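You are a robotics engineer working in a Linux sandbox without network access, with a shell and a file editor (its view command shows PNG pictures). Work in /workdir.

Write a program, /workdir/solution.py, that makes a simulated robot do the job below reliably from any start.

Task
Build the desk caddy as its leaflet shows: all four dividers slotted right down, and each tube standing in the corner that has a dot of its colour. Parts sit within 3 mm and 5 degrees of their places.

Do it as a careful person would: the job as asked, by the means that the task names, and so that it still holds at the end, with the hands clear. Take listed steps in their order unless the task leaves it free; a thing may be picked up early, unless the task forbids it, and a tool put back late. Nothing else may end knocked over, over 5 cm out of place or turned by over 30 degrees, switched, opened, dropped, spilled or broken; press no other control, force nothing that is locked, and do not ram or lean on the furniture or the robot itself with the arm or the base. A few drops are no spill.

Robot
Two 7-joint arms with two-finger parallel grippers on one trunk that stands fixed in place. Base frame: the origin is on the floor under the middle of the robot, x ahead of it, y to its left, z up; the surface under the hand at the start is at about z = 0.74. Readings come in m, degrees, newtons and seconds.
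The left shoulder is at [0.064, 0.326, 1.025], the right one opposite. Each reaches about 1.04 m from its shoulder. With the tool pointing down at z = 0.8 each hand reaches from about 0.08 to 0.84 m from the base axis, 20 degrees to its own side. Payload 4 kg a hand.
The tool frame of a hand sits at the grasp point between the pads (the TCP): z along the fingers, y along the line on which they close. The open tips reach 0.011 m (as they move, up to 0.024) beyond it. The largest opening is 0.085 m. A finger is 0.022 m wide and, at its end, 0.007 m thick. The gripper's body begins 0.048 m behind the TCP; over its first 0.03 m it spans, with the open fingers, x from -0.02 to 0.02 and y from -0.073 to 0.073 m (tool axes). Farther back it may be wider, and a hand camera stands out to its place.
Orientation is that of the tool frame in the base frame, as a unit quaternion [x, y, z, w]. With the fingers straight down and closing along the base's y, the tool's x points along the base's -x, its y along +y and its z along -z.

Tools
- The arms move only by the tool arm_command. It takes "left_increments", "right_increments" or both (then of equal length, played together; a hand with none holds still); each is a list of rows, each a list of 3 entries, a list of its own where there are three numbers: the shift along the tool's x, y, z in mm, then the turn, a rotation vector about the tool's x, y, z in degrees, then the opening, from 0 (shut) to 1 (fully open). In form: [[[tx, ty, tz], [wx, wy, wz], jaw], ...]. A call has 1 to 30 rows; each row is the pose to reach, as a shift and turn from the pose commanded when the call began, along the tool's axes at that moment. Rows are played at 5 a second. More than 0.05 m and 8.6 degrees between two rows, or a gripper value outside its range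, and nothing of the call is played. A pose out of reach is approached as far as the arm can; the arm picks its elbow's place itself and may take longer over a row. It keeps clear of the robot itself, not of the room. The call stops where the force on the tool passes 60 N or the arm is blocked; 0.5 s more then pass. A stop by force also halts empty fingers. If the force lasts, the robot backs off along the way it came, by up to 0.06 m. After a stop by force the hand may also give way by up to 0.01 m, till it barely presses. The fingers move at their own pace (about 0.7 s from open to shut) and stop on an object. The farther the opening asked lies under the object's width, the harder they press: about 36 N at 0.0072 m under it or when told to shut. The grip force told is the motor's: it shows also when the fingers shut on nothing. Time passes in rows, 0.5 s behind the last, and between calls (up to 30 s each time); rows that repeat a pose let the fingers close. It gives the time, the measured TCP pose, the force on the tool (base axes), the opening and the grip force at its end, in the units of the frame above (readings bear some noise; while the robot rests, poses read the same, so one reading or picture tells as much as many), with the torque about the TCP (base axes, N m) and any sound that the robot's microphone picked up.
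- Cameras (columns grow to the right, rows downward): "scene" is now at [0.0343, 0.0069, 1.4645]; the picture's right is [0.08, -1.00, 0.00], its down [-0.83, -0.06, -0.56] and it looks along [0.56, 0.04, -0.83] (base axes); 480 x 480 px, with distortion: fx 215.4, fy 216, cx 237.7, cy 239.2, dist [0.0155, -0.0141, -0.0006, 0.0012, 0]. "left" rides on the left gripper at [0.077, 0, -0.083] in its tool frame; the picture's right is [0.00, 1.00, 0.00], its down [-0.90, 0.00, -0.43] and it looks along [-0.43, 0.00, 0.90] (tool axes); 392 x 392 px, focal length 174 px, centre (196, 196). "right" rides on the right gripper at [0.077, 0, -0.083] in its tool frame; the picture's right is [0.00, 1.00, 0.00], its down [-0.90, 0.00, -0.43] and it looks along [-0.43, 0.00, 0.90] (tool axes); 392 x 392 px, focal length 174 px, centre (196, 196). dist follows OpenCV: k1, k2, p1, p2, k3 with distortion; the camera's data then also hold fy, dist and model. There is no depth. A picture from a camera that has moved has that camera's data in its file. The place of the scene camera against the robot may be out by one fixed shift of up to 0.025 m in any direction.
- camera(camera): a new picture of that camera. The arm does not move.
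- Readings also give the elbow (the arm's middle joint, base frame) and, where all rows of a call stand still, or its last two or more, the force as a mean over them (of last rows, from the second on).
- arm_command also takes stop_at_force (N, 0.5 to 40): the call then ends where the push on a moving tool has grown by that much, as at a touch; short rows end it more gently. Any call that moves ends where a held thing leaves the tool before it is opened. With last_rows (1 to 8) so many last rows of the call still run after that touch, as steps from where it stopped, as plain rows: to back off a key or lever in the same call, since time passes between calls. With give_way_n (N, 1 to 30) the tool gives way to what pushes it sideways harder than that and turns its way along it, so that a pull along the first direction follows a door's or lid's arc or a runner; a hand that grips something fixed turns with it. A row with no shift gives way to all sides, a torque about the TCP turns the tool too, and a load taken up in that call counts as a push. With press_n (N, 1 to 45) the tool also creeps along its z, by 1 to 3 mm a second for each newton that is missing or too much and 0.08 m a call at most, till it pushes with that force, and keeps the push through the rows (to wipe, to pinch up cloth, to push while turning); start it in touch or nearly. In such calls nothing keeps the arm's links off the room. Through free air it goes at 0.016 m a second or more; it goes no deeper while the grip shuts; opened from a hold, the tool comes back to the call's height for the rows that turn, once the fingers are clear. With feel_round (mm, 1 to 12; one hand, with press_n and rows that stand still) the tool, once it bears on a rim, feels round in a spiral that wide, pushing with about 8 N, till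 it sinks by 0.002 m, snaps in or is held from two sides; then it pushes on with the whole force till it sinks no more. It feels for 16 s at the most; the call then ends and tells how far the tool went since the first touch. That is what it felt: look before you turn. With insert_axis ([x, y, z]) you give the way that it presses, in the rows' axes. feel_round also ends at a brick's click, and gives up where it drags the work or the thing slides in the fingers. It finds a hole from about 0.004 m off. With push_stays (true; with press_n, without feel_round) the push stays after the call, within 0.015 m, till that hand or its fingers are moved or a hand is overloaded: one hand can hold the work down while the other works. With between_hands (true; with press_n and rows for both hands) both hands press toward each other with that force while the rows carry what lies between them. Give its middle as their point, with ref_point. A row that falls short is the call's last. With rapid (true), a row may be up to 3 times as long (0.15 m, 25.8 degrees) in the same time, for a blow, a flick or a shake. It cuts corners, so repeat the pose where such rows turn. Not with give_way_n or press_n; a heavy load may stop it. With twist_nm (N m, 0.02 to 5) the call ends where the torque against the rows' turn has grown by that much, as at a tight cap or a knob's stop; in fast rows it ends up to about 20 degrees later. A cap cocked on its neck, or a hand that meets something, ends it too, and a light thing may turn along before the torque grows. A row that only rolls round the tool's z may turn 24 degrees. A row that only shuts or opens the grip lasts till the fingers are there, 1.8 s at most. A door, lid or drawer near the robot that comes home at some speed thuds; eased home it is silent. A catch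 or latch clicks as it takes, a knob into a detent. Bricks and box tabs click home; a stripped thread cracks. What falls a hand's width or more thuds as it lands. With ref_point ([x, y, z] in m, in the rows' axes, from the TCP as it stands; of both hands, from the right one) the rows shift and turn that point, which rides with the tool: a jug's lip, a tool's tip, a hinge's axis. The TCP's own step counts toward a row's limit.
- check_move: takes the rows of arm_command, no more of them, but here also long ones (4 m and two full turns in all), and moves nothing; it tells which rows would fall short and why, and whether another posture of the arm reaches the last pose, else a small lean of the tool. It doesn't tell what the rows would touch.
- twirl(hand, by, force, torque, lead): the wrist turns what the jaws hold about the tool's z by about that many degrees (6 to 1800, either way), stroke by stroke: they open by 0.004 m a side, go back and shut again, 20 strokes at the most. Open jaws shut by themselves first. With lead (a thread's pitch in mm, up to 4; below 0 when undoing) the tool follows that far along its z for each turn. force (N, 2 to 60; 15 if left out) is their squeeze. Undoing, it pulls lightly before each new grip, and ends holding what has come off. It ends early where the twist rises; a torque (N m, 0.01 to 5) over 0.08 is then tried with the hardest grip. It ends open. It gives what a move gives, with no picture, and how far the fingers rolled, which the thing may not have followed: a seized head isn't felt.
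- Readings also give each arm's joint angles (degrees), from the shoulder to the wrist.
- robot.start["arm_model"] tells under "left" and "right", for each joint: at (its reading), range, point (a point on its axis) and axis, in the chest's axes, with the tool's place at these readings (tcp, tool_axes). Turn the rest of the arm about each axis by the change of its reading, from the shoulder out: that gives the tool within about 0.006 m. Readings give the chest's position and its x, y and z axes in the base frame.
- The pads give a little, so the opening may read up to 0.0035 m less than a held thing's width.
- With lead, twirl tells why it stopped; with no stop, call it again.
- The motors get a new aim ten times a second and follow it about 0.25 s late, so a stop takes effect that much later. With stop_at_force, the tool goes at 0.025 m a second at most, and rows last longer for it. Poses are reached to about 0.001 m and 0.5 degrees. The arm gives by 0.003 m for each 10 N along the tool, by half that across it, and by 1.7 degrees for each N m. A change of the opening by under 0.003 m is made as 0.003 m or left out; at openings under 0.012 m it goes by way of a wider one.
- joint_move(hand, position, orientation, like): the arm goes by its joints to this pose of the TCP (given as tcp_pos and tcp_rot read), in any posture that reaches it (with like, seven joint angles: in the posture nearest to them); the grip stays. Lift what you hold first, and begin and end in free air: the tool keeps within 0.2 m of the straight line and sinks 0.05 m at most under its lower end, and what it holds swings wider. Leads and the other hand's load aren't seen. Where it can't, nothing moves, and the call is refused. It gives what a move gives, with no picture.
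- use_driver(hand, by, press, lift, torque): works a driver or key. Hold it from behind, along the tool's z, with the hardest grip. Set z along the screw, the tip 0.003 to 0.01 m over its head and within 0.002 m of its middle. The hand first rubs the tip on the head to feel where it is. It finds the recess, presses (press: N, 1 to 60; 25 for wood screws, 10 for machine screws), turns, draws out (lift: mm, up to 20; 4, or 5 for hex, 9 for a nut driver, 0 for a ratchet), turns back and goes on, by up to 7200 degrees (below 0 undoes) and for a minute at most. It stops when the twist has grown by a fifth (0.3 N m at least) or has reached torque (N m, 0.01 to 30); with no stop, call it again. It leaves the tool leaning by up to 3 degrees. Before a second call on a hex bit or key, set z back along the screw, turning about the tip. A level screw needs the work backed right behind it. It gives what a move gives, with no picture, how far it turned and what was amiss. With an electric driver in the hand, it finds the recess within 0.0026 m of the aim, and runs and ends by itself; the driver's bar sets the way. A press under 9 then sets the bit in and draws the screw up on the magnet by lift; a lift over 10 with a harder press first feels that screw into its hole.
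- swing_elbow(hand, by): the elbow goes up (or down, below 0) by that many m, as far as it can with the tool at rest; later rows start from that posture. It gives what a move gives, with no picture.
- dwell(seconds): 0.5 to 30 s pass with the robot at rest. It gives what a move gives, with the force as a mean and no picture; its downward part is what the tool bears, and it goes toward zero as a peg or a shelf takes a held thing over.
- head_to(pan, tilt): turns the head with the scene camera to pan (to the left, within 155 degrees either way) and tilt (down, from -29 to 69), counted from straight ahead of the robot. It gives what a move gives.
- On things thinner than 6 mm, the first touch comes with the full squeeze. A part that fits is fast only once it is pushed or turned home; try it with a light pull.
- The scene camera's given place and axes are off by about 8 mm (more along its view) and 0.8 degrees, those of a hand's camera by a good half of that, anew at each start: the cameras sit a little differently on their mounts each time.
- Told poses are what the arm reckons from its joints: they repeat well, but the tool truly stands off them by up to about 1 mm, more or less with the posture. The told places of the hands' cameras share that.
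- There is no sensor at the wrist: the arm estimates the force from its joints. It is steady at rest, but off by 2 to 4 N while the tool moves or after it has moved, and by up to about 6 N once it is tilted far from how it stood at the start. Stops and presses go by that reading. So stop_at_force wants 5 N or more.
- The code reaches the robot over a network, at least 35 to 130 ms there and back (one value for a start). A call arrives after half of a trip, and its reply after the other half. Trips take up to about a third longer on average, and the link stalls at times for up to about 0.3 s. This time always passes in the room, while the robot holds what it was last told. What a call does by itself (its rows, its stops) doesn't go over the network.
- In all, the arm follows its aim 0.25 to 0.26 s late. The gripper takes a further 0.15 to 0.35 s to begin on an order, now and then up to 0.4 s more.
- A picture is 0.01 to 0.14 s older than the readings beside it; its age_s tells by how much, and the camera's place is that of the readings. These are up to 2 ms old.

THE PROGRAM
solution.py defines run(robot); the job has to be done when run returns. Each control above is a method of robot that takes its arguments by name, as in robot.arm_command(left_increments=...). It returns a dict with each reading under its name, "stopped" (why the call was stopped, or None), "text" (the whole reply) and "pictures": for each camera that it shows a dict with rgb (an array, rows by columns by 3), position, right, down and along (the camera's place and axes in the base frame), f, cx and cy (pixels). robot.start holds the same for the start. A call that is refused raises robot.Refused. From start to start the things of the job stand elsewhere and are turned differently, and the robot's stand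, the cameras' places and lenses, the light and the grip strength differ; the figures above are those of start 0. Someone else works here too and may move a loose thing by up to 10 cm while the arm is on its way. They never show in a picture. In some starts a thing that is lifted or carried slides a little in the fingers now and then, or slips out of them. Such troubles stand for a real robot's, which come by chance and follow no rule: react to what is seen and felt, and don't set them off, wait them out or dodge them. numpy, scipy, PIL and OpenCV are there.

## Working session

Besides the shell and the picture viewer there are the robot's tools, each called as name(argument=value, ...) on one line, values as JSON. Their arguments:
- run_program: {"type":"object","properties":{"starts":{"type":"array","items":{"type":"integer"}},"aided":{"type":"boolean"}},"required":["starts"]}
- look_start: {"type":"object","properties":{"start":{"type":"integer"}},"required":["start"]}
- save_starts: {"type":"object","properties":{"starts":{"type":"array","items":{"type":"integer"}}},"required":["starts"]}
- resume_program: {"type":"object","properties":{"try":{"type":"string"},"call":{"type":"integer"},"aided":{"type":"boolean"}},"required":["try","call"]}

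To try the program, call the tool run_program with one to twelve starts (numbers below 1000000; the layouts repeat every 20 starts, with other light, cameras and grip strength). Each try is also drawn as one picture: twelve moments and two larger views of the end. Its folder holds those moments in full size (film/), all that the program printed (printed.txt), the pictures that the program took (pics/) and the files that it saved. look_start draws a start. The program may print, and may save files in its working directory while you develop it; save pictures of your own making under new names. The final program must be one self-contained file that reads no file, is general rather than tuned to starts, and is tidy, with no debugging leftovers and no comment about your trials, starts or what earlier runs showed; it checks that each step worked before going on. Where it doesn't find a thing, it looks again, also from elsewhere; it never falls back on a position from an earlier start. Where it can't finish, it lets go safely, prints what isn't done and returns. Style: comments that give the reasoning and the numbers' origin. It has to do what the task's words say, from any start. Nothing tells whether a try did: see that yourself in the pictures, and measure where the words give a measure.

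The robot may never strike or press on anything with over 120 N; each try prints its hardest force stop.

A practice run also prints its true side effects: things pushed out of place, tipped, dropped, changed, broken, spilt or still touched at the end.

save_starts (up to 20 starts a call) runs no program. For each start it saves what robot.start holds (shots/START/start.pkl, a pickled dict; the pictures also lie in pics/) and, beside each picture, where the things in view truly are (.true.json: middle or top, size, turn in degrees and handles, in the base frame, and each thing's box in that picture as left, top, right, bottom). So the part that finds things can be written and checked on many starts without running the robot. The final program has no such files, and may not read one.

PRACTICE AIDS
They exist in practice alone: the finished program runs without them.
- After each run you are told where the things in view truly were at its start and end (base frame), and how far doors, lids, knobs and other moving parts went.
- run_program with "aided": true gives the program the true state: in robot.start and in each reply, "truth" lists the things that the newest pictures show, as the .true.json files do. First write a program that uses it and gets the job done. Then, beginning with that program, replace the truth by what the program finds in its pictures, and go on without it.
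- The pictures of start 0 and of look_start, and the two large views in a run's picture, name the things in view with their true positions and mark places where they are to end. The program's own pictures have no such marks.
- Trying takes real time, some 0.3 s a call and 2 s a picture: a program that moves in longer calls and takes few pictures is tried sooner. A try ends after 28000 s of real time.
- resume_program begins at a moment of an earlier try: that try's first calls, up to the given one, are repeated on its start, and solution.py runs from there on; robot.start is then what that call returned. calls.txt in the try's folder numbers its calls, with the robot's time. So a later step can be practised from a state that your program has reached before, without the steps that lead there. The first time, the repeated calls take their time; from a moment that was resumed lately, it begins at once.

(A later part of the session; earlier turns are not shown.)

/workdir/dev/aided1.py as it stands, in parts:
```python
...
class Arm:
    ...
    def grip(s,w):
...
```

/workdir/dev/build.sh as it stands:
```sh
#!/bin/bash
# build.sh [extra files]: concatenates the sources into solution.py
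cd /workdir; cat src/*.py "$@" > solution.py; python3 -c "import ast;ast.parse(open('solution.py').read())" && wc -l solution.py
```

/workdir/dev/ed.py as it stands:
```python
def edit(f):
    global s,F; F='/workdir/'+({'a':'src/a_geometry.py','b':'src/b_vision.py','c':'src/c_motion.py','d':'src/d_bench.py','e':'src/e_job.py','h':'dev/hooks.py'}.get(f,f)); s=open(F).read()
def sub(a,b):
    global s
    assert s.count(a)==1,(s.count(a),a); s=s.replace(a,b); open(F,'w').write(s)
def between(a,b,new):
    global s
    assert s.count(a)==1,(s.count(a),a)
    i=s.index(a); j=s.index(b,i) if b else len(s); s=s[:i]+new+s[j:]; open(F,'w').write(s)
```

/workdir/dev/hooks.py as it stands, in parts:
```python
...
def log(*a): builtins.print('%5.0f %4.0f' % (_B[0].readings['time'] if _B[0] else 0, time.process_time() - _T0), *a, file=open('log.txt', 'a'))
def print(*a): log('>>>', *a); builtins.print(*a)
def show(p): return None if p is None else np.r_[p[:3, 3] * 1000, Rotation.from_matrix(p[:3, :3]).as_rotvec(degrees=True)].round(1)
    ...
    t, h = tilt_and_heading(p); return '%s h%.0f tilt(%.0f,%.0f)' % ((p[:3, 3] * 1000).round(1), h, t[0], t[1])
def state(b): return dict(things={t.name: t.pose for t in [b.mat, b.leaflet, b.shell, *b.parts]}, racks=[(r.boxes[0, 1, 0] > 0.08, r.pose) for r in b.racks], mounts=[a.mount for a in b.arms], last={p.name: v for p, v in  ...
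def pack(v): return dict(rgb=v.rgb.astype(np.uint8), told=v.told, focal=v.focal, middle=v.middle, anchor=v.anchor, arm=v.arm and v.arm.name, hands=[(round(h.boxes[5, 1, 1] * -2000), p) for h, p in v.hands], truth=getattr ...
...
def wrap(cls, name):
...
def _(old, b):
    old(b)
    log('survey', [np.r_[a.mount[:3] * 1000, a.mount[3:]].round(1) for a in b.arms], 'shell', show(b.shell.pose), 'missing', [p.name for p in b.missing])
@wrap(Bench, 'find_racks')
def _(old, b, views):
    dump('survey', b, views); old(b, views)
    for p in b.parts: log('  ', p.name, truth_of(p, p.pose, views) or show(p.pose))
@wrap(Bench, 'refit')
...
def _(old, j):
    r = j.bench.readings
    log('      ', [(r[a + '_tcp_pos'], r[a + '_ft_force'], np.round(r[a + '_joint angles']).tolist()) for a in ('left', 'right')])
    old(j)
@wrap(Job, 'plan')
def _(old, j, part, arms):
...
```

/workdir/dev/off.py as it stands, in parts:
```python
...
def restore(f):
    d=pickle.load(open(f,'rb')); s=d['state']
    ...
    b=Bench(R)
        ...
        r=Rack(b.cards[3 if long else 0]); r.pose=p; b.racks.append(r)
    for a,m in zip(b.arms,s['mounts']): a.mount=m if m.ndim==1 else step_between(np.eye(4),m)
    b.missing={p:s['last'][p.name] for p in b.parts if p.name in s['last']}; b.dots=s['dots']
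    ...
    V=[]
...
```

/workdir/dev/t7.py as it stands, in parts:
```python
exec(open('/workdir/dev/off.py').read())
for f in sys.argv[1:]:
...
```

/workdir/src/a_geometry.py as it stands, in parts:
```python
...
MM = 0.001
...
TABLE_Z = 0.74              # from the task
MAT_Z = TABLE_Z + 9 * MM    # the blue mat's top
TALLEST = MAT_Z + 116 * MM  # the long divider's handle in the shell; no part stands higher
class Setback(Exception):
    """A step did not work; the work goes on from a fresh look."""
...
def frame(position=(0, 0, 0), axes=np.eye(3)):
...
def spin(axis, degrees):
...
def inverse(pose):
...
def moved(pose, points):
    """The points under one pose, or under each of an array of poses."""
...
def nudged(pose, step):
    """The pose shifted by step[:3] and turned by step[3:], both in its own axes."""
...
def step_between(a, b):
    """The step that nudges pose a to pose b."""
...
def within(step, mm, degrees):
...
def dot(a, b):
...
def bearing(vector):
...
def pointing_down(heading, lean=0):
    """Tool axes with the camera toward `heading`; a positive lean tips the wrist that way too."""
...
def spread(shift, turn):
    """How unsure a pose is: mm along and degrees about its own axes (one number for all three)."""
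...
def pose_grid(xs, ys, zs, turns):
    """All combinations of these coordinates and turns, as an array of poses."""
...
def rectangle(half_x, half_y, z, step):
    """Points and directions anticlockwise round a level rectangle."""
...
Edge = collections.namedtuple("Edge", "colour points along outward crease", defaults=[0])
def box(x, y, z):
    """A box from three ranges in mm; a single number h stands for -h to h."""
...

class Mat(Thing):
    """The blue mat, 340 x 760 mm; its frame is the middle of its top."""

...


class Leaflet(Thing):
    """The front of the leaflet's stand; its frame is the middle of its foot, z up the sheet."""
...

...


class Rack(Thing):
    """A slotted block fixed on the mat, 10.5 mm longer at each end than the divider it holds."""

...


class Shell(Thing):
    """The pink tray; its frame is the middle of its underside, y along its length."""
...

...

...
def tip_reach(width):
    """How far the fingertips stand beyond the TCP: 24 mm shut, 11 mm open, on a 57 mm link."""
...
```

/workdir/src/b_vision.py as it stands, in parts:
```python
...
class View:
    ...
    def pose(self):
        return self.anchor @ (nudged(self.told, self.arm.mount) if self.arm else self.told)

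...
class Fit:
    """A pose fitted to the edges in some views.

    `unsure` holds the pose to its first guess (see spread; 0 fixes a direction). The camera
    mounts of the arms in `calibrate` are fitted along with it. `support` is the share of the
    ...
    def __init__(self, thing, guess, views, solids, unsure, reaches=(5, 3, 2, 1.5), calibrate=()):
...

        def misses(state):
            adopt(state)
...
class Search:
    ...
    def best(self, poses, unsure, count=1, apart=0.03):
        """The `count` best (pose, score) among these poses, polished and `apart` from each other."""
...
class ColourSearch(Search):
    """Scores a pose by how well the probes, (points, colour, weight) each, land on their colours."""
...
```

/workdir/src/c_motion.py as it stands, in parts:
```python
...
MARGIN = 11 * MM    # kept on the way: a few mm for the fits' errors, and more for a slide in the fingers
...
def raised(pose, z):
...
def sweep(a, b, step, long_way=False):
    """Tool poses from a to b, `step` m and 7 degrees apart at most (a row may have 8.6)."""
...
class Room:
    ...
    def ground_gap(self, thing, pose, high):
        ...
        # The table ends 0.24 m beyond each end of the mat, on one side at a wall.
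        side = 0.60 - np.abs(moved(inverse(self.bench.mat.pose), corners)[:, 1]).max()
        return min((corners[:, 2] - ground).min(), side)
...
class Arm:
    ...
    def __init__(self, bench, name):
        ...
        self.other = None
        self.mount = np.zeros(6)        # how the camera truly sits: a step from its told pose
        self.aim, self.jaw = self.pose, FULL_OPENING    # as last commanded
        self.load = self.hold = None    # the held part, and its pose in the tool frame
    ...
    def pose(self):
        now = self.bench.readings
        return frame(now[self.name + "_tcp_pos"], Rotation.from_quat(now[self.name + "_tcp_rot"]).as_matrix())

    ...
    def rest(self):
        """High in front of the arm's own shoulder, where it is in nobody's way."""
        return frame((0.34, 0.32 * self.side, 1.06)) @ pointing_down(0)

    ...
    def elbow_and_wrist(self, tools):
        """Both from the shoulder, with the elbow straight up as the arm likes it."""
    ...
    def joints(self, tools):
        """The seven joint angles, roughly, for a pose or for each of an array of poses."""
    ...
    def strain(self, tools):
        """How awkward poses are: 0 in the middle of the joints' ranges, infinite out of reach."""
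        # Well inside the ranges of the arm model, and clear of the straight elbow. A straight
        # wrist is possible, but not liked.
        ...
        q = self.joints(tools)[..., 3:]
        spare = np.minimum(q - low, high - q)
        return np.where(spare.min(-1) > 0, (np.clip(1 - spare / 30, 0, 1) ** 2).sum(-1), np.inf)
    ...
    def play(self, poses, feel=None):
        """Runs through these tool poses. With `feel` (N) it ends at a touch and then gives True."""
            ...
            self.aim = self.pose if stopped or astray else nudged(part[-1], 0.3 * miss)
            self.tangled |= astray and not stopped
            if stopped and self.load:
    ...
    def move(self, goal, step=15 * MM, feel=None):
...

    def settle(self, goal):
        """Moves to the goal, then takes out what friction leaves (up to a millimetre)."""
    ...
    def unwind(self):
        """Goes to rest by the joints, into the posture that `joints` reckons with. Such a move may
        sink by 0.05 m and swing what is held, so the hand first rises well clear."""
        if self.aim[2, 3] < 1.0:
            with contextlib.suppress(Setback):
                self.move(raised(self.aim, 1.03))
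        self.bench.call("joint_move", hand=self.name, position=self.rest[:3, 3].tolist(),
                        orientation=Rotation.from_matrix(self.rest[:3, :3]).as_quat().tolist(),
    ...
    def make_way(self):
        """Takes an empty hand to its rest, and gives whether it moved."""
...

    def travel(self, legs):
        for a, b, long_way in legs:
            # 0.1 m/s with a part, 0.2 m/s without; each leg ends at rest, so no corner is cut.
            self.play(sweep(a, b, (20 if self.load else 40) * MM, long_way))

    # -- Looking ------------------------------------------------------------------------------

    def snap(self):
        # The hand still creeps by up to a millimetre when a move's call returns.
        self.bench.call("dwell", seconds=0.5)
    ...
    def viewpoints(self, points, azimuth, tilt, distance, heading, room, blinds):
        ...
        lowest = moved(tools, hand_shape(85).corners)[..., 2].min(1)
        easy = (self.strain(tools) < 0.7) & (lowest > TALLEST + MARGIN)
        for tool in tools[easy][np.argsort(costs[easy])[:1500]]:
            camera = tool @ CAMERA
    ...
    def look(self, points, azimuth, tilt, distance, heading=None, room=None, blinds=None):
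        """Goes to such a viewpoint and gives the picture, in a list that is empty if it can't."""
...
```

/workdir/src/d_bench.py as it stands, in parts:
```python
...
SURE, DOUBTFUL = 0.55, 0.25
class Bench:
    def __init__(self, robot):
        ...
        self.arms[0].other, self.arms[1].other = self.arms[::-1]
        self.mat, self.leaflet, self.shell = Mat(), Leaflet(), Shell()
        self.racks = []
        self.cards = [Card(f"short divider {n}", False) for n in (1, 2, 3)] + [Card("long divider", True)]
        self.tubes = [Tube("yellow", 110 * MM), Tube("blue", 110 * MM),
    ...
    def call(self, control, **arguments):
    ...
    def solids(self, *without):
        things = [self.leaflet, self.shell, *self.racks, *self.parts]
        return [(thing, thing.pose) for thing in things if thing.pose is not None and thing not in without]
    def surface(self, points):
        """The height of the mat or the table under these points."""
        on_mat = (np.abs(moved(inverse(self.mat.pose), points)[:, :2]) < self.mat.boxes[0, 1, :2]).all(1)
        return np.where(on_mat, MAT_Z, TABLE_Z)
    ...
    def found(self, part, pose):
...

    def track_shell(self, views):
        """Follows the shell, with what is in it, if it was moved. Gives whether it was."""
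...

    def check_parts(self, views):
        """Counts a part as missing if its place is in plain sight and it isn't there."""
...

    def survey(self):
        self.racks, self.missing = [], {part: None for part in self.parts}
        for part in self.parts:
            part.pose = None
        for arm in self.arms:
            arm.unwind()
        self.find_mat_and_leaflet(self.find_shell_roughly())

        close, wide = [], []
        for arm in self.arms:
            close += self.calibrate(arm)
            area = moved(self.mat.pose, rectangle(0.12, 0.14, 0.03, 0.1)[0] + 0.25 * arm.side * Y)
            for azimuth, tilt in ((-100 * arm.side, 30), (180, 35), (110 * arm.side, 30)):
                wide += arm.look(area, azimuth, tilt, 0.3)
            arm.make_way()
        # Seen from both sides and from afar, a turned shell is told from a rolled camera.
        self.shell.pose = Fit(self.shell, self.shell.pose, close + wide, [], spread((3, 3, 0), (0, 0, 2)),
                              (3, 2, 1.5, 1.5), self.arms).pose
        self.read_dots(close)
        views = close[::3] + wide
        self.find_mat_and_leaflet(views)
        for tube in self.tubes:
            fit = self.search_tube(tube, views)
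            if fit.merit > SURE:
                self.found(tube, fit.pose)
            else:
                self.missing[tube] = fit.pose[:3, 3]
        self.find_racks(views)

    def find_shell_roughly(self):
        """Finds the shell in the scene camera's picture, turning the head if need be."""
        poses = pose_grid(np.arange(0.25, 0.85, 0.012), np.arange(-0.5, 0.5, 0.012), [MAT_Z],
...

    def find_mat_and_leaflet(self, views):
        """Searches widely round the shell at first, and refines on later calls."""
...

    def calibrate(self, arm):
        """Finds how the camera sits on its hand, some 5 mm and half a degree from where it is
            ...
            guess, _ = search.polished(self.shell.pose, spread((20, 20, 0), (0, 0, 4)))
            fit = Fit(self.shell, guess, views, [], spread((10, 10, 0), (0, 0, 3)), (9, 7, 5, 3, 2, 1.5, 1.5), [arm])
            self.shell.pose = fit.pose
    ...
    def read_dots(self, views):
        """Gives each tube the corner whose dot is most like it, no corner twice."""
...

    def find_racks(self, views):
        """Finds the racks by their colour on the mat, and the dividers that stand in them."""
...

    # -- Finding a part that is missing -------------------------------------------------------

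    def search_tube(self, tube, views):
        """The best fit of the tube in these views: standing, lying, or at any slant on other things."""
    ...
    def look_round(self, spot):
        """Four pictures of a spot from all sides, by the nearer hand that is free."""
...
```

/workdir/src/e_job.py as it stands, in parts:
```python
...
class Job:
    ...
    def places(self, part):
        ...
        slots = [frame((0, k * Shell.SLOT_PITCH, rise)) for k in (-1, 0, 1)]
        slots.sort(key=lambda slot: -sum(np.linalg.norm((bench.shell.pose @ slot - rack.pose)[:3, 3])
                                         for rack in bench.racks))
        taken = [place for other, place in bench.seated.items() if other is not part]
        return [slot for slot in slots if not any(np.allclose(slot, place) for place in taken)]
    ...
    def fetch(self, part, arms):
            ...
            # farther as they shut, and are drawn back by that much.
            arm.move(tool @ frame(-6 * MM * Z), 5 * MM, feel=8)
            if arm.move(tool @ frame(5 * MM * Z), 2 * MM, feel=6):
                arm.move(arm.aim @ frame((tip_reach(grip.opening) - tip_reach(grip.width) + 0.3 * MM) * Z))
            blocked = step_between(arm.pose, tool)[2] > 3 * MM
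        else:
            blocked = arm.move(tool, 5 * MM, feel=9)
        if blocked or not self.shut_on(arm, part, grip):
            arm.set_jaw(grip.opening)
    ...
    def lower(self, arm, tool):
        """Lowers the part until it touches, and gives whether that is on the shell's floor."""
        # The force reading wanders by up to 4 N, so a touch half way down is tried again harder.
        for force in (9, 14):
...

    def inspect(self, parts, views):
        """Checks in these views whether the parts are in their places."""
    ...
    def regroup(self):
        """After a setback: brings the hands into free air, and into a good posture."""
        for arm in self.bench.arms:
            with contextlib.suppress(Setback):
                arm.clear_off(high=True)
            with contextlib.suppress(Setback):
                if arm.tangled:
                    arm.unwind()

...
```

View /tmp/a.png

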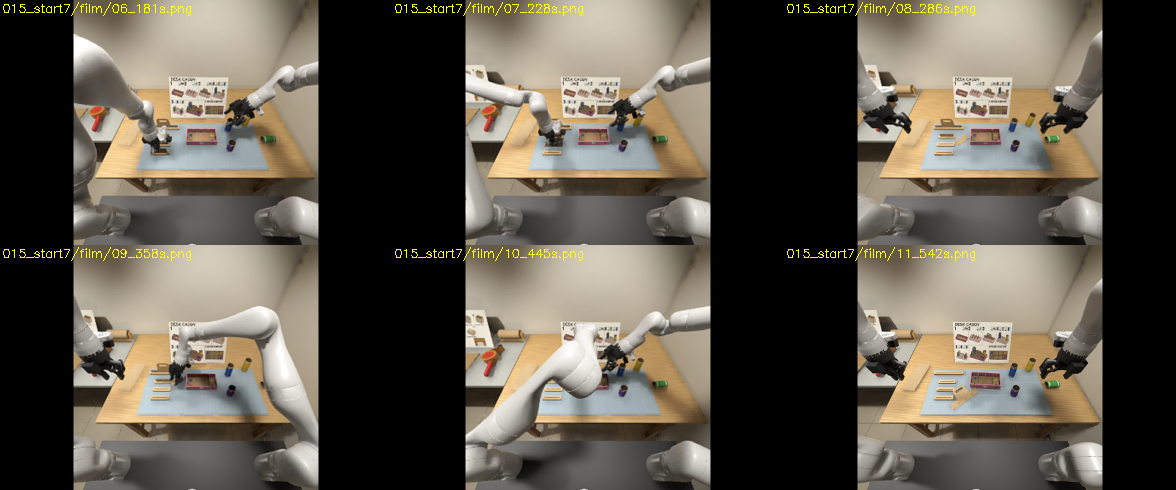

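```bash
cd /workdir; cat > /tmp/e.py <<'E'
exec(open('/workdir/dev/ed.py').read())
edit('a')
between("class Mat(Thing):","class Leaflet",'''class Board(Thing):
    """The blue mat with its four racks; its frame is the middle of the mat's top."""
    HALF = np.array([170, 380]) * MM
    # Each rack is a slotted block, 10.5 mm longer at each end than the divider that stands in it.
    RACKS = np.array([(-70, 260, 0), (-10, 260, 0), (50, 260, 0), (123, 260, 0)]) * MM

    def __init__(self):
        super().__init__("board", [box((x - 12, x + 12), (y - half, y + half), (0, 16))
                                   for (x, y, _), half in zip(self.RACKS / MM, (56.5, 56.5, 56.5, 105))])
        tops = [rack + (0, y, 16 * MM) for rack in self.RACKS for y in (-0.04, 0, 0.04)]
        self.probes = [(rectangle(*self.HALF - 8 * MM, 0, 0.06)[0], "grey", 1),
                       (rectangle(*self.HALF + 8 * MM, -9 * MM, 0.06)[0], "card", 1), (np.array(tops), "card", 0.5)]

    def edges(self, eye):
        # Where the mat's side is in sight, the outline runs along its foot.
        points, along = rectangle(*self.HALF, 0, 20 * MM)
        outward = np.cross(along, Z)
        points[dot(eye - points, outward) > 0, 2] = TABLE_Z - MAT_Z
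        return [Edge("grey", points, along, outward)]


''')
between("class Rack(Thing):","class Shell","")
edit('b')
sub('''        return self.anchor @ (nudged(self.told, self.arm.mount) if self.arm else self.told)''','''        if self.arm is None:
            return self.told
        return self.anchor @ frame(self.arm.offset) @ nudged(self.told, self.arm.mount)''')
between("    `unsure` holds the pose","        def misses(state):",'''    `unsure` holds the pose to its first guess (see spread; 0 fixes a direction). The camera mount
    of the arm given as `calibrate` is fitted along with it. `support` is the share of the visible
    outline that the pictures bear out, `seen` the number of visible outline points.
    """
    MOUNT_UNSURE = spread(5, 0.6)   # from the task

    def __init__(self, thing, guess, views, solids, unsure, reaches=(5, 3, 2, 1.5), calibrate=None):
        sigma = np.r_[unsure, self.MOUNT_UNSURE * bool(calibrate)]
        state = np.r_[np.zeros(6), calibrate.mount if calibrate else np.zeros(6)]
        free = np.flatnonzero(sigma)
        self.pose, self.support, self.seen = guess, 0, 0

        def adopt(state):
            self.pose = nudged(guess, state[:6])
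            if calibrate:
                calibrate.mount = state[6:].copy()

''')
edit('c')
sub("self.bench.mat.pose","self.bench.board.pose")
sub('''        self.mount = np.zeros(6)        # how the camera truly sits: a step from its told pose
''','''        self.offset = np.zeros(3)       # by which this arm's told places are off
        self.mount = np.zeros(6)        # how the camera truly sits: a step from its told pose
''')
sub('''        return frame(now[self.name + "_tcp_pos"], Rotation''','''        return frame(now[self.name + "_tcp_pos"] + self.offset,
                     Rotation''')
sub('''        """High in front of the arm's own shoulder, where it is in nobody's way."""
        return frame((0.34, 0.32 * self.side, 1.06)) @ pointing_down(0)''','''        """In front of the arm's own shoulder, where it is in nobody's way, and far enough out that
        the upper arm leans forward: from upright it might go on the wrong way round."""
        return frame((0.47, 0.335 * self.side, 1.02)) @ pointing_down(0)''')
between("        # Well inside the ranges","        spare = np.minimum",'''        # Well inside the ranges of the arm model, and clear of the upright upper arm, the straight
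        # elbow and the straight wrist, where other joints would have to spin.
        low, high = np.array([(-180, 3, -90, 24, -85, 0, -152), (180, 120, 90, 138, 85, 108, 152)])
        q = self.joints(tools)
''')
sub("self.tangled |= astray and not stopped","self.tangled |= astray and not (stopped and feel)")
sub('''        if self.aim[2, 3] < 1.0:
            with contextlib.suppress(Setback):
                self.move(raised(self.aim, 1.03))
''','''        if self.aim[2, 3] < 1.0:
            with contextlib.suppress(Setback):
                self.move(raised(self.aim, 1.02))
''')
sub('''    def travel(self, legs):
        for a, b, long_way in legs:
            # 0.1 m/s with a part, 0.2 m/s without; each leg ends at rest, so no corner is cut.
            self.play(sweep(a, b, (20 if self.load else 40) * MM, long_way))
''','''    def travel(self, legs):
        for a, b, long_way in legs:
            # 0.1 m/s with a part, 0.2 m/s without; each leg ends at rest, so no corner is cut.
            self.play(sweep(a, b, (20 if self.load else 40) * MM, long_way))
            # Left alone, the elbow drifts round, toward the wall or the other arm.
            elbow = self.bench.readings[self.name + "_elbow"] - self.shoulder
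            if np.linalg.norm(elbow - self.elbow_and_wrist(self.aim)[0]) > 0.07:
                self.bench.call("swing_elbow", hand=self.name, by=0.2)
''')
sub("        easy = (self.strain(tools) < 0.7) & (lowest > TALLEST + MARGIN)\n","        strain = self.strain(tools)\n        easy = (strain < 0.8) & (lowest > TALLEST + MARGIN)\n")
sub("np.argsort(costs[easy])","np.argsort((costs + 2 * strain)[easy])")
edit('d')
sub('''        self.mat, self.leaflet, self.shell = Mat(), Leaflet(), Shell()
        self.racks = []
''','''        self.board, self.leaflet, self.shell = Board(), Leaflet(), Shell()
''')
sub("things = [self.leaflet, self.shell, *self.racks, *self.parts]","things = [self.board, self.leaflet, self.shell, *self.parts]")
sub("< self.mat.boxes[0, 1, :2])","< Board.HALF)")
s=s.replace("self.mat.","self.board."); open(F,'w').write(s)
between("    def track_shell(self, views):","    def check_parts",'''    def move_shell(self, pose):
        self.shell.pose = pose
        for part, place in self.seated.items():
            part.pose = pose @ place

    def track_shell(self, views, again=True):
        """Follows the shell, with what is in it, if it was moved. Gives whether it was."""
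        before, unsure = self.shell.pose, spread((5, 5, 0), (0, 0, 3))
        fit = Fit(self.shell, before, views, self.solids(self.shell), unsure)
        if fit.seen < 40:
            return False
        if fit.merit < 0.7:
            near = np.arange(-0.12, 0.121, 0.012)
            poses = before @ pose_grid(near, near, [0], [spin(Z, yaw) for yaw in range(-60, 61, 10)])
            search = ColourSearch(self.shell.probes, views, self.solids(self.shell, *self.seated))
            self.move_shell(search.best(poses, spread((6, 6, 0), (0, 0, 5)))[0][0])
            other = Fit(self.shell, self.shell.pose, views, self.solids(self.shell), unsure, (9, 6, 4, 2.5, 1.5))
            self.move_shell(before)
            fit = other if other.merit > fit.merit + 0.1 else fit
        if fit.merit < 0.4:
            if again:
                self.track_shell(self.look_round(self.shell.place + Shell.RIM * Z), again=False)
            raise Setback("the shell wasn't where it had been")
        if within(step_between(before, fit.pose), 3, 1.5):
            return False
        self.move_shell(fit.pose)
        return True

''')
between("    def survey(self):","    def find_shell_roughly",'''    def survey(self):
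        self.missing = {part: None for part in self.parts}
        for part in self.parts:
            part.pose = None
        for arm in self.arms:
            arm.offset = np.zeros(3)
            arm.unwind()
        self.find_board_and_leaflet(self.find_shell_roughly())

        close, wide, shells = [], [], []
        for arm in self.arms:
            close += self.calibrate(arm)
            area = moved(self.board.pose, rectangle(0.12, 0.14, 0.03, 0.1)[0])
            area[:, 1] += 0.25 * arm.side
            for azimuth, tilt in ((-100 * arm.side, 30), (180, 35), (110 * arm.side, 30)):
                wide += arm.look(area, azimuth, tilt, 0.3)
            arm.make_way()
            # Seen from afar as well, a shifted camera is told from a turned one.
            shells.append(Fit(self.shell, self.shell.pose, [view for view in close + wide if view.arm is arm], [],
                              spread((3, 3, 0), (0, 0, 2)), (3, 2, 1.5, 1.5), arm).pose)
        # Each arm is off by a millimetre or two; both are set right to the middle between them.
        self.shell.pose = nudged(shells[0], step_between(*shells) / 2)
        for arm, shell in zip(self.arms, shells):
            if not within(step_between(shell, self.shell.pose), 4, 1):
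                raise Setback("the shell was moved between the two hands' looks")
            arm.offset = self.shell.place - shell[:3, 3]
            arm.aim = frame(arm.offset) @ arm.aim
        self.read_dots(close)
        self.find_parts(close[::3] + wide)

''')
between("    def find_mat_and_leaflet(","    def calibrate",'''    def find_board_and_leaflet(self, views):
        """The shell stands on the board, and the leaflet behind it."""
        turns = np.array([spin(Z, yaw) for yaw in range(-28, 29, 4)])
        x, y, _ = self.shell.place
        ys = y + np.arange(-0.24, 0.25, 0.012)
        for thing, poses in (
                (self.board, pose_grid(x + np.arange(-0.15, 0.15, 0.012), ys, [MAT_Z], [*turns, *turns @ spin(Z, 180)])),
                (self.leaflet, pose_grid(x + np.arange(0.1, 0.36, 0.008), ys, [TABLE_Z], turns @ Leaflet.SLOPE))):
            thing.pose = ColourSearch(thing.probes, views, []).best(poses, spread((5, 5, 0), (0, 0, 1.5)))[0][0]

''')
sub("(9, 7, 5, 3, 2, 1.5, 1.5), [arm])","(9, 7, 5, 3, 2, 1.5, 1.5), arm)")
between("    def find_racks(self, views):","    # -- Finding a part that",'''    def find_parts(self, views):
        """Finds the tubes wherever they are, and the dividers if they stand in their racks."""
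        self.find_board_and_leaflet(views)
        fit = Fit(self.board, self.board.pose, views, self.solids(), spread((5, 5, 0), (0, 0, 1)))
        if fit.merit < 0.4:
            raise Setback("the board can't be made out")
        self.board.pose = fit.pose
        # The nearest short divider goes first, so that none is lifted over another.
        for card, rack in reversed(list(zip(self.cards, Board.RACKS))):
            guess = self.board.pose @ frame(rack + card.height / 2 * Z) @ spin(Z, 90)
            self.judge(card, Fit(card, guess, views, self.solids(), spread((2, 2, 0.5), (2, 0.3, 1))))
        for tube in self.tubes:
            self.judge(tube, self.search_tube(tube, views))

    def judge(self, part, fit):
        if fit.merit > SURE:
            self.found(part, fit.pose)
        else:
            self.missing[part] = fit.pose[:3, 3]

''')
edit('e')
sub('''        slots.sort(key=lambda slot: -sum(np.linalg.norm((bench.shell.pose @ slot - rack.pose)[:3, 3])
                                         for rack in bench.racks))
''','''        racks = moved(inverse(bench.shell.pose) @ bench.board.pose, Board.RACKS).mean(0)
        slots.sort(key=lambda slot: -np.linalg.norm(slot[:3, 3] - racks))
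''')
sub('''            arm.move(tool @ frame(-6 * MM * Z), 5 * MM, feel=8)
            if arm.move(tool @ frame(5 * MM * Z), 2 * MM, feel=6):
                arm.move(arm.aim @ frame((tip_reach(grip.opening) - tip_reach(grip.width) + 0.3 * MM) * Z))
            blocked = step_between(arm.pose, tool)[2] > 3 * MM
        else:
            blocked = arm.move(tool, 5 * MM, feel=9)
        if blocked or not''','''            arm.approach(tool @ frame(-6 * MM * Z), 5 * MM, 9)
            if arm.approach(tool @ frame(5 * MM * Z), 2 * MM, 6, expected=8 * MM):
                arm.move(arm.aim @ frame((tip_reach(grip.opening) - tip_reach(grip.width) + 0.3 * MM) * Z))
        else:
            arm.approach(tool, 5 * MM, 9)
        if step_between(arm.pose, tool)[2] > 5 * MM or not''')
between("        # The force reading wanders by up to 4 N","    def inspect",'''        touched = arm.approach(raised(arm.aim, tool[2, 3] - 8 * MM), 2 * MM, 9, expected=10.5 * MM)
        return touched and abs(arm.pose[2, 3] - tool[2, 3]) < 2.5 * MM

''')
sub('''            with contextlib.suppress(Setback):
                if arm.tangled:
                    arm.unwind()
''','''        for arm in self.bench.arms:
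            with contextlib.suppress(Setback):
                if arm.tangled:
                    arm.other.make_way()
                    arm.unwind()
''')
edit('c')
sub('''    def settle(self, goal):''','''    def approach(self, goal, step, feel, expected=0):
        """Moves until it touches, and gives whether it did. The force reading wanders by up to 4 N,
        so a touch that comes more than `expected` short of the goal has to come twice."""
        touched = self.move(goal, step, feel)
        if touched and np.linalg.norm((goal - self.pose)[:3, 3]) > expected:
            touched = self.move(goal, 2 * MM, feel)
        return touched

    def settle(self, goal):''')
edit('h')
sub("for t in [b.mat, b.leaflet, b.shell, *b.parts]}, racks=[(r.boxes[0, 1, 0] > 0.08, r.pose) for r in b.racks], ","for t in [b.board, b.leaflet, b.shell, *b.parts]}, offsets=[a.offset for a in b.arms], ")
sub("@wrap(Bench, 'find_racks')","@wrap(Bench, 'find_parts')")
sub("for a in b.arms], 'shell'","for a in b.arms], b.arms[0].offset * 1000, 'board', show(b.board.pose), 'shell'")
sub('''def _(old, b, views):
    p = b.shell.pose
    try: r = old(b, views)''','''def _(old, b, views, **k):
    p = b.shell.pose
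    try: r = old(b, views, **k)''')
sub("@wrap(Job, 'plan')",'''@wrap(Bench, 'call')
def _(old, b, control, **k):
    q = b.readings.get(k.get('hand', '') + '_joint angles'); t = b.readings['time']
    try: r = old(b, control, **k)
    except Setback as e: log('   refused', e); raise
    if control == 'swing_elbow': log('    swing', k['hand'], np.round(q), np.round(r[k['hand'] + '_joint angles']), '%.1f s' % (r['time'] - t), r['stopped'])
    return r
@wrap(Arm, 'move')
def _(old, a, goal, *b, **k):
    r = old(a, goal, *b, **k)
    if r: log('    touch', a.name, (step_between(a.pose, goal)[:3] * 1000).round(1), b[1:], k, a.bench.readings[a.name + '_ft_force'])
    return r
@wrap(Job, 'plan')''')
sub("[(r[a + '_tcp_pos'], r[a + '_ft_force'], np.round(r[a + '_joint angles']).tolist()) for a in ('left', 'right')])","*[(r[a + '_tcp_pos'], np.round(r[a + '_ft_force']), np.round(r[a + '_joint angles'])) for a in ('left', 'right')])")
edit('dev/off.py')
between("    for t in [b.mat","    for a,m in",'''    for t in [b.board,b.leaflet,b.shell,*b.parts]: t.pose=s['things'].get(t.name,s['things'].get('mat'))
    for a,o in zip(b.arms,s.get('offsets',[])): a.offset=o; a.aim=a.pose
''')
E
python3 /tmp/e.py; sed -i 's/self.find_mat_and_leaflet/self.find_board_and_leaflet/' src/*.py; grep -n "\.mat\b\|racks\|Rack" src/*.py | cut -c1-140; dev/build.sh dev/hooks.py
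cat > /tmp/v.py <<'E'
exec(open('/workdir/dev/off.py').read())
for f in sorted(glob.glob('runs/01[235]*/d01_survey.pkl')):
    b,V,d=restore(f); t0=time.time()
    b.search_tube=lambda t,v: type('F',(),dict(merit=0,pose=np.eye(4)))
    J=b.judge; ms=[]
    b.judge=lambda p,fit:(ms.append(round(float(fit.merit),2)),J(p,fit))
    for p in b.parts: p.pose=None
    b.find_parts(V)
    T=[t for v in V for t in v.truth]
    tb=[t for t in T if 'board' in t['name']][0]['centre']; ts=[t for t in T if t['name'].startswith('caddy shell')][0]['centre']
    fit=Fit(b.board,b.board.pose,V,b.solids(),spread(0.1,0.01),(1.5,))
    rel=(b.shell.place-ts)[:2]
    print(f[5:16],((b.board.place-tb)[:2]-rel)*1000,'yaw %.1f m %.2f'%(bearing(b.board.pose[:3,0]),fit.merit),ms[:4],[(moved(inverse(b.board.pose),c.place[None])[0]-r)[:2].round(4)*1000 for c,r in zip(b.cards,Board.RACKS) if c.pose is not None],show(b.leaflet.pose)[:2],'%.1f'%(time.time()-t0))
E
python3 /tmp/v.py
```

```text
src/a_geometry.py:180:    """The blue mat with its four racks; its frame is the middle of the mat's top."""
src/b_vision.py:273:    Colour alone won't do, as the shell's floor, the racks and the table all look like card.
src/d_bench.py:252:        """Finds the tubes wherever they are, and the dividers if they stand in their racks."""
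src/e_job.py:81:        farthest from the racks comes first, so that none is carried over another."""
src/e_job.py:88:        racks = moved(inverse(bench.shell.pose) @ bench.board.pose, Board.RACKS).mean(0)
src/e_job.py:89:        slots.sort(key=lambda slot: -np.linalg.norm(slot[:3, 3] - racks))
2070 solution.py
012_start0/ [-0.1   0.27] yaw -0.1 m 0.89 [0.91, 0.87, 0.84, 0.9] [array([-0.4,  0.9]), array([-0.3,  1.1]), array([-0.2,  1. ]), array([0.2, 0.6])] [791. 130.] 2.5
012_start5/ [ 0.14 -0.03] yaw -0.0 m 0.94 [0.95, 0.9, 0.86, 0.92] [array([-0.2,  0.2]), array([-0.3,  0.2]), array([-0.2,  0.3]), array([ 0.1, -0.2])] [705.1 102.6] 2.4
013_start0/ [-0.02  0.1 ] yaw -0.1 m 0.88 [0.91, 0.87, 0.85, 0.91] [array([-0.3,  1. ]), array([-0.4,  1.2]), array([-0.3,  1. ]), array([0. , 0.6])] [791.4 127.3] 2.4
013_start5/ [ 0.13 -0.11] yaw 0.0 m 0.94 [0.95, 0.88, 0.87, 0.9] [array([-0.3,  0.3]), array([-0.3,  0.4]), array([-0.4,  0.5]), array([0.4, 0.2])] [702.6  98.9] 2.4
015_start11 [0.04 0.01] yaw -0.1 m 0.77 [0.86, 0.89, 0.87, 0.7] [array([ 1.4, -1.5]), array([ 1.2, -2.3]), array([ 1. , -2.5]), array([ 0.8, -1.9])] [837.7  70.3] 2.4
015_start2/ [0.14 0.37] yaw 0.1 m 0.92 [0.92, 0.72, 0.62, 0.67] [array([-0.1,  0.2]), array([-0.2,  0.2]), array([-0.1,  0.4]), array([ 0.2, -0. ])] [718.7  90.9] 2.4
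015_start5/ [ 0.14 -0.16] yaw -0.0 m 0.94 [0.97, 0.89, 0.87, 0.88] [array([-0.2,  0.1]), array([-0.3,  0.2]), array([-0.2,  0.3]), array([0.2, 0.3])] [703.4 102.1] 2.5
015_start7/ [0.16 0.11] yaw 0.1 m 0.96 [0.95, 0.9, 0.87, 0.91] [array([ 0.1, -0.5]), array([-0.3,  0.1]), array([-0.1,  0.1]), array([0.1, 0. ])] [698.1 -37.4] 2.4
```

```bash
cd /workdir && ls && ls runs | tail -20 && wc -l src/* dev/* solution.py && cat dev/build.sh dev/brief.sh
```

```text
dev
pics
runs
shots
solution.py
src
start0
008_start7
009_start0
009_start11
009_start4
010_start0
010_start10
010_start11
010_start2
010_start3
010_start5
011_start5
012_start0
012_start5
013_start0
013_start5
014_start5
015_start11
015_start2
015_start5
015_start7
   364 src/a_geometry.py
   377 src/b_vision.py
   369 src/c_motion.py
   343 src/d_bench.py
   485 src/e_job.py
   143 dev/aided1.py
    10 dev/anom.py
    33 dev/base.py
     9 dev/brief.sh
     3 dev/build.sh
    24 dev/col.py
     9 dev/ed.py
    24 dev/geo1.py
    60 dev/geo2.py
   132 dev/hooks.py
    19 dev/kin.py
    69 dev/m1.py
     9 dev/mont.py
    40 dev/off.py
    22 dev/t1.py
    16 dev/t2.py
    30 dev/t3.py
    20 dev/t4.py
     9 dev/t5.py
    10 dev/t6.py
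    20 dev/t7.py
    38 dev/x_pinch.py
    12 dev/x_survey.py
  2070 solution.py
  4769 total
#!/bin/bash
# build.sh [extra files]: concatenates the sources into solution.py
cd /workdir; cat src/*.py "$@" > solution.py; python3 -c "import ast;ast.parse(open('solution.py').read())" && wc -l solution.py
#!/bin/bash
# brief.sh run-dirs: the log without the lines that went well
for d in "$@"; do echo "== $d"; awk '
/refit/ { for(i=1;i<=NF;i++) if($i=="m"){m=$(i+1)}; if (m+0>=0.62) next }
/shut True|lower True|  watch /{next}
/search  /{ if ($0 !~ /m 0\.[0-6]/) next }
/^ +[0-9]+ +[0-9]+    (short|long|yellow|blue|purple|green)/{next}
/survey \[/ { if ($0 ~ /missing \[\]/) next }
{print}' $d/log.txt | cut -c1-${W:-190}; done
```

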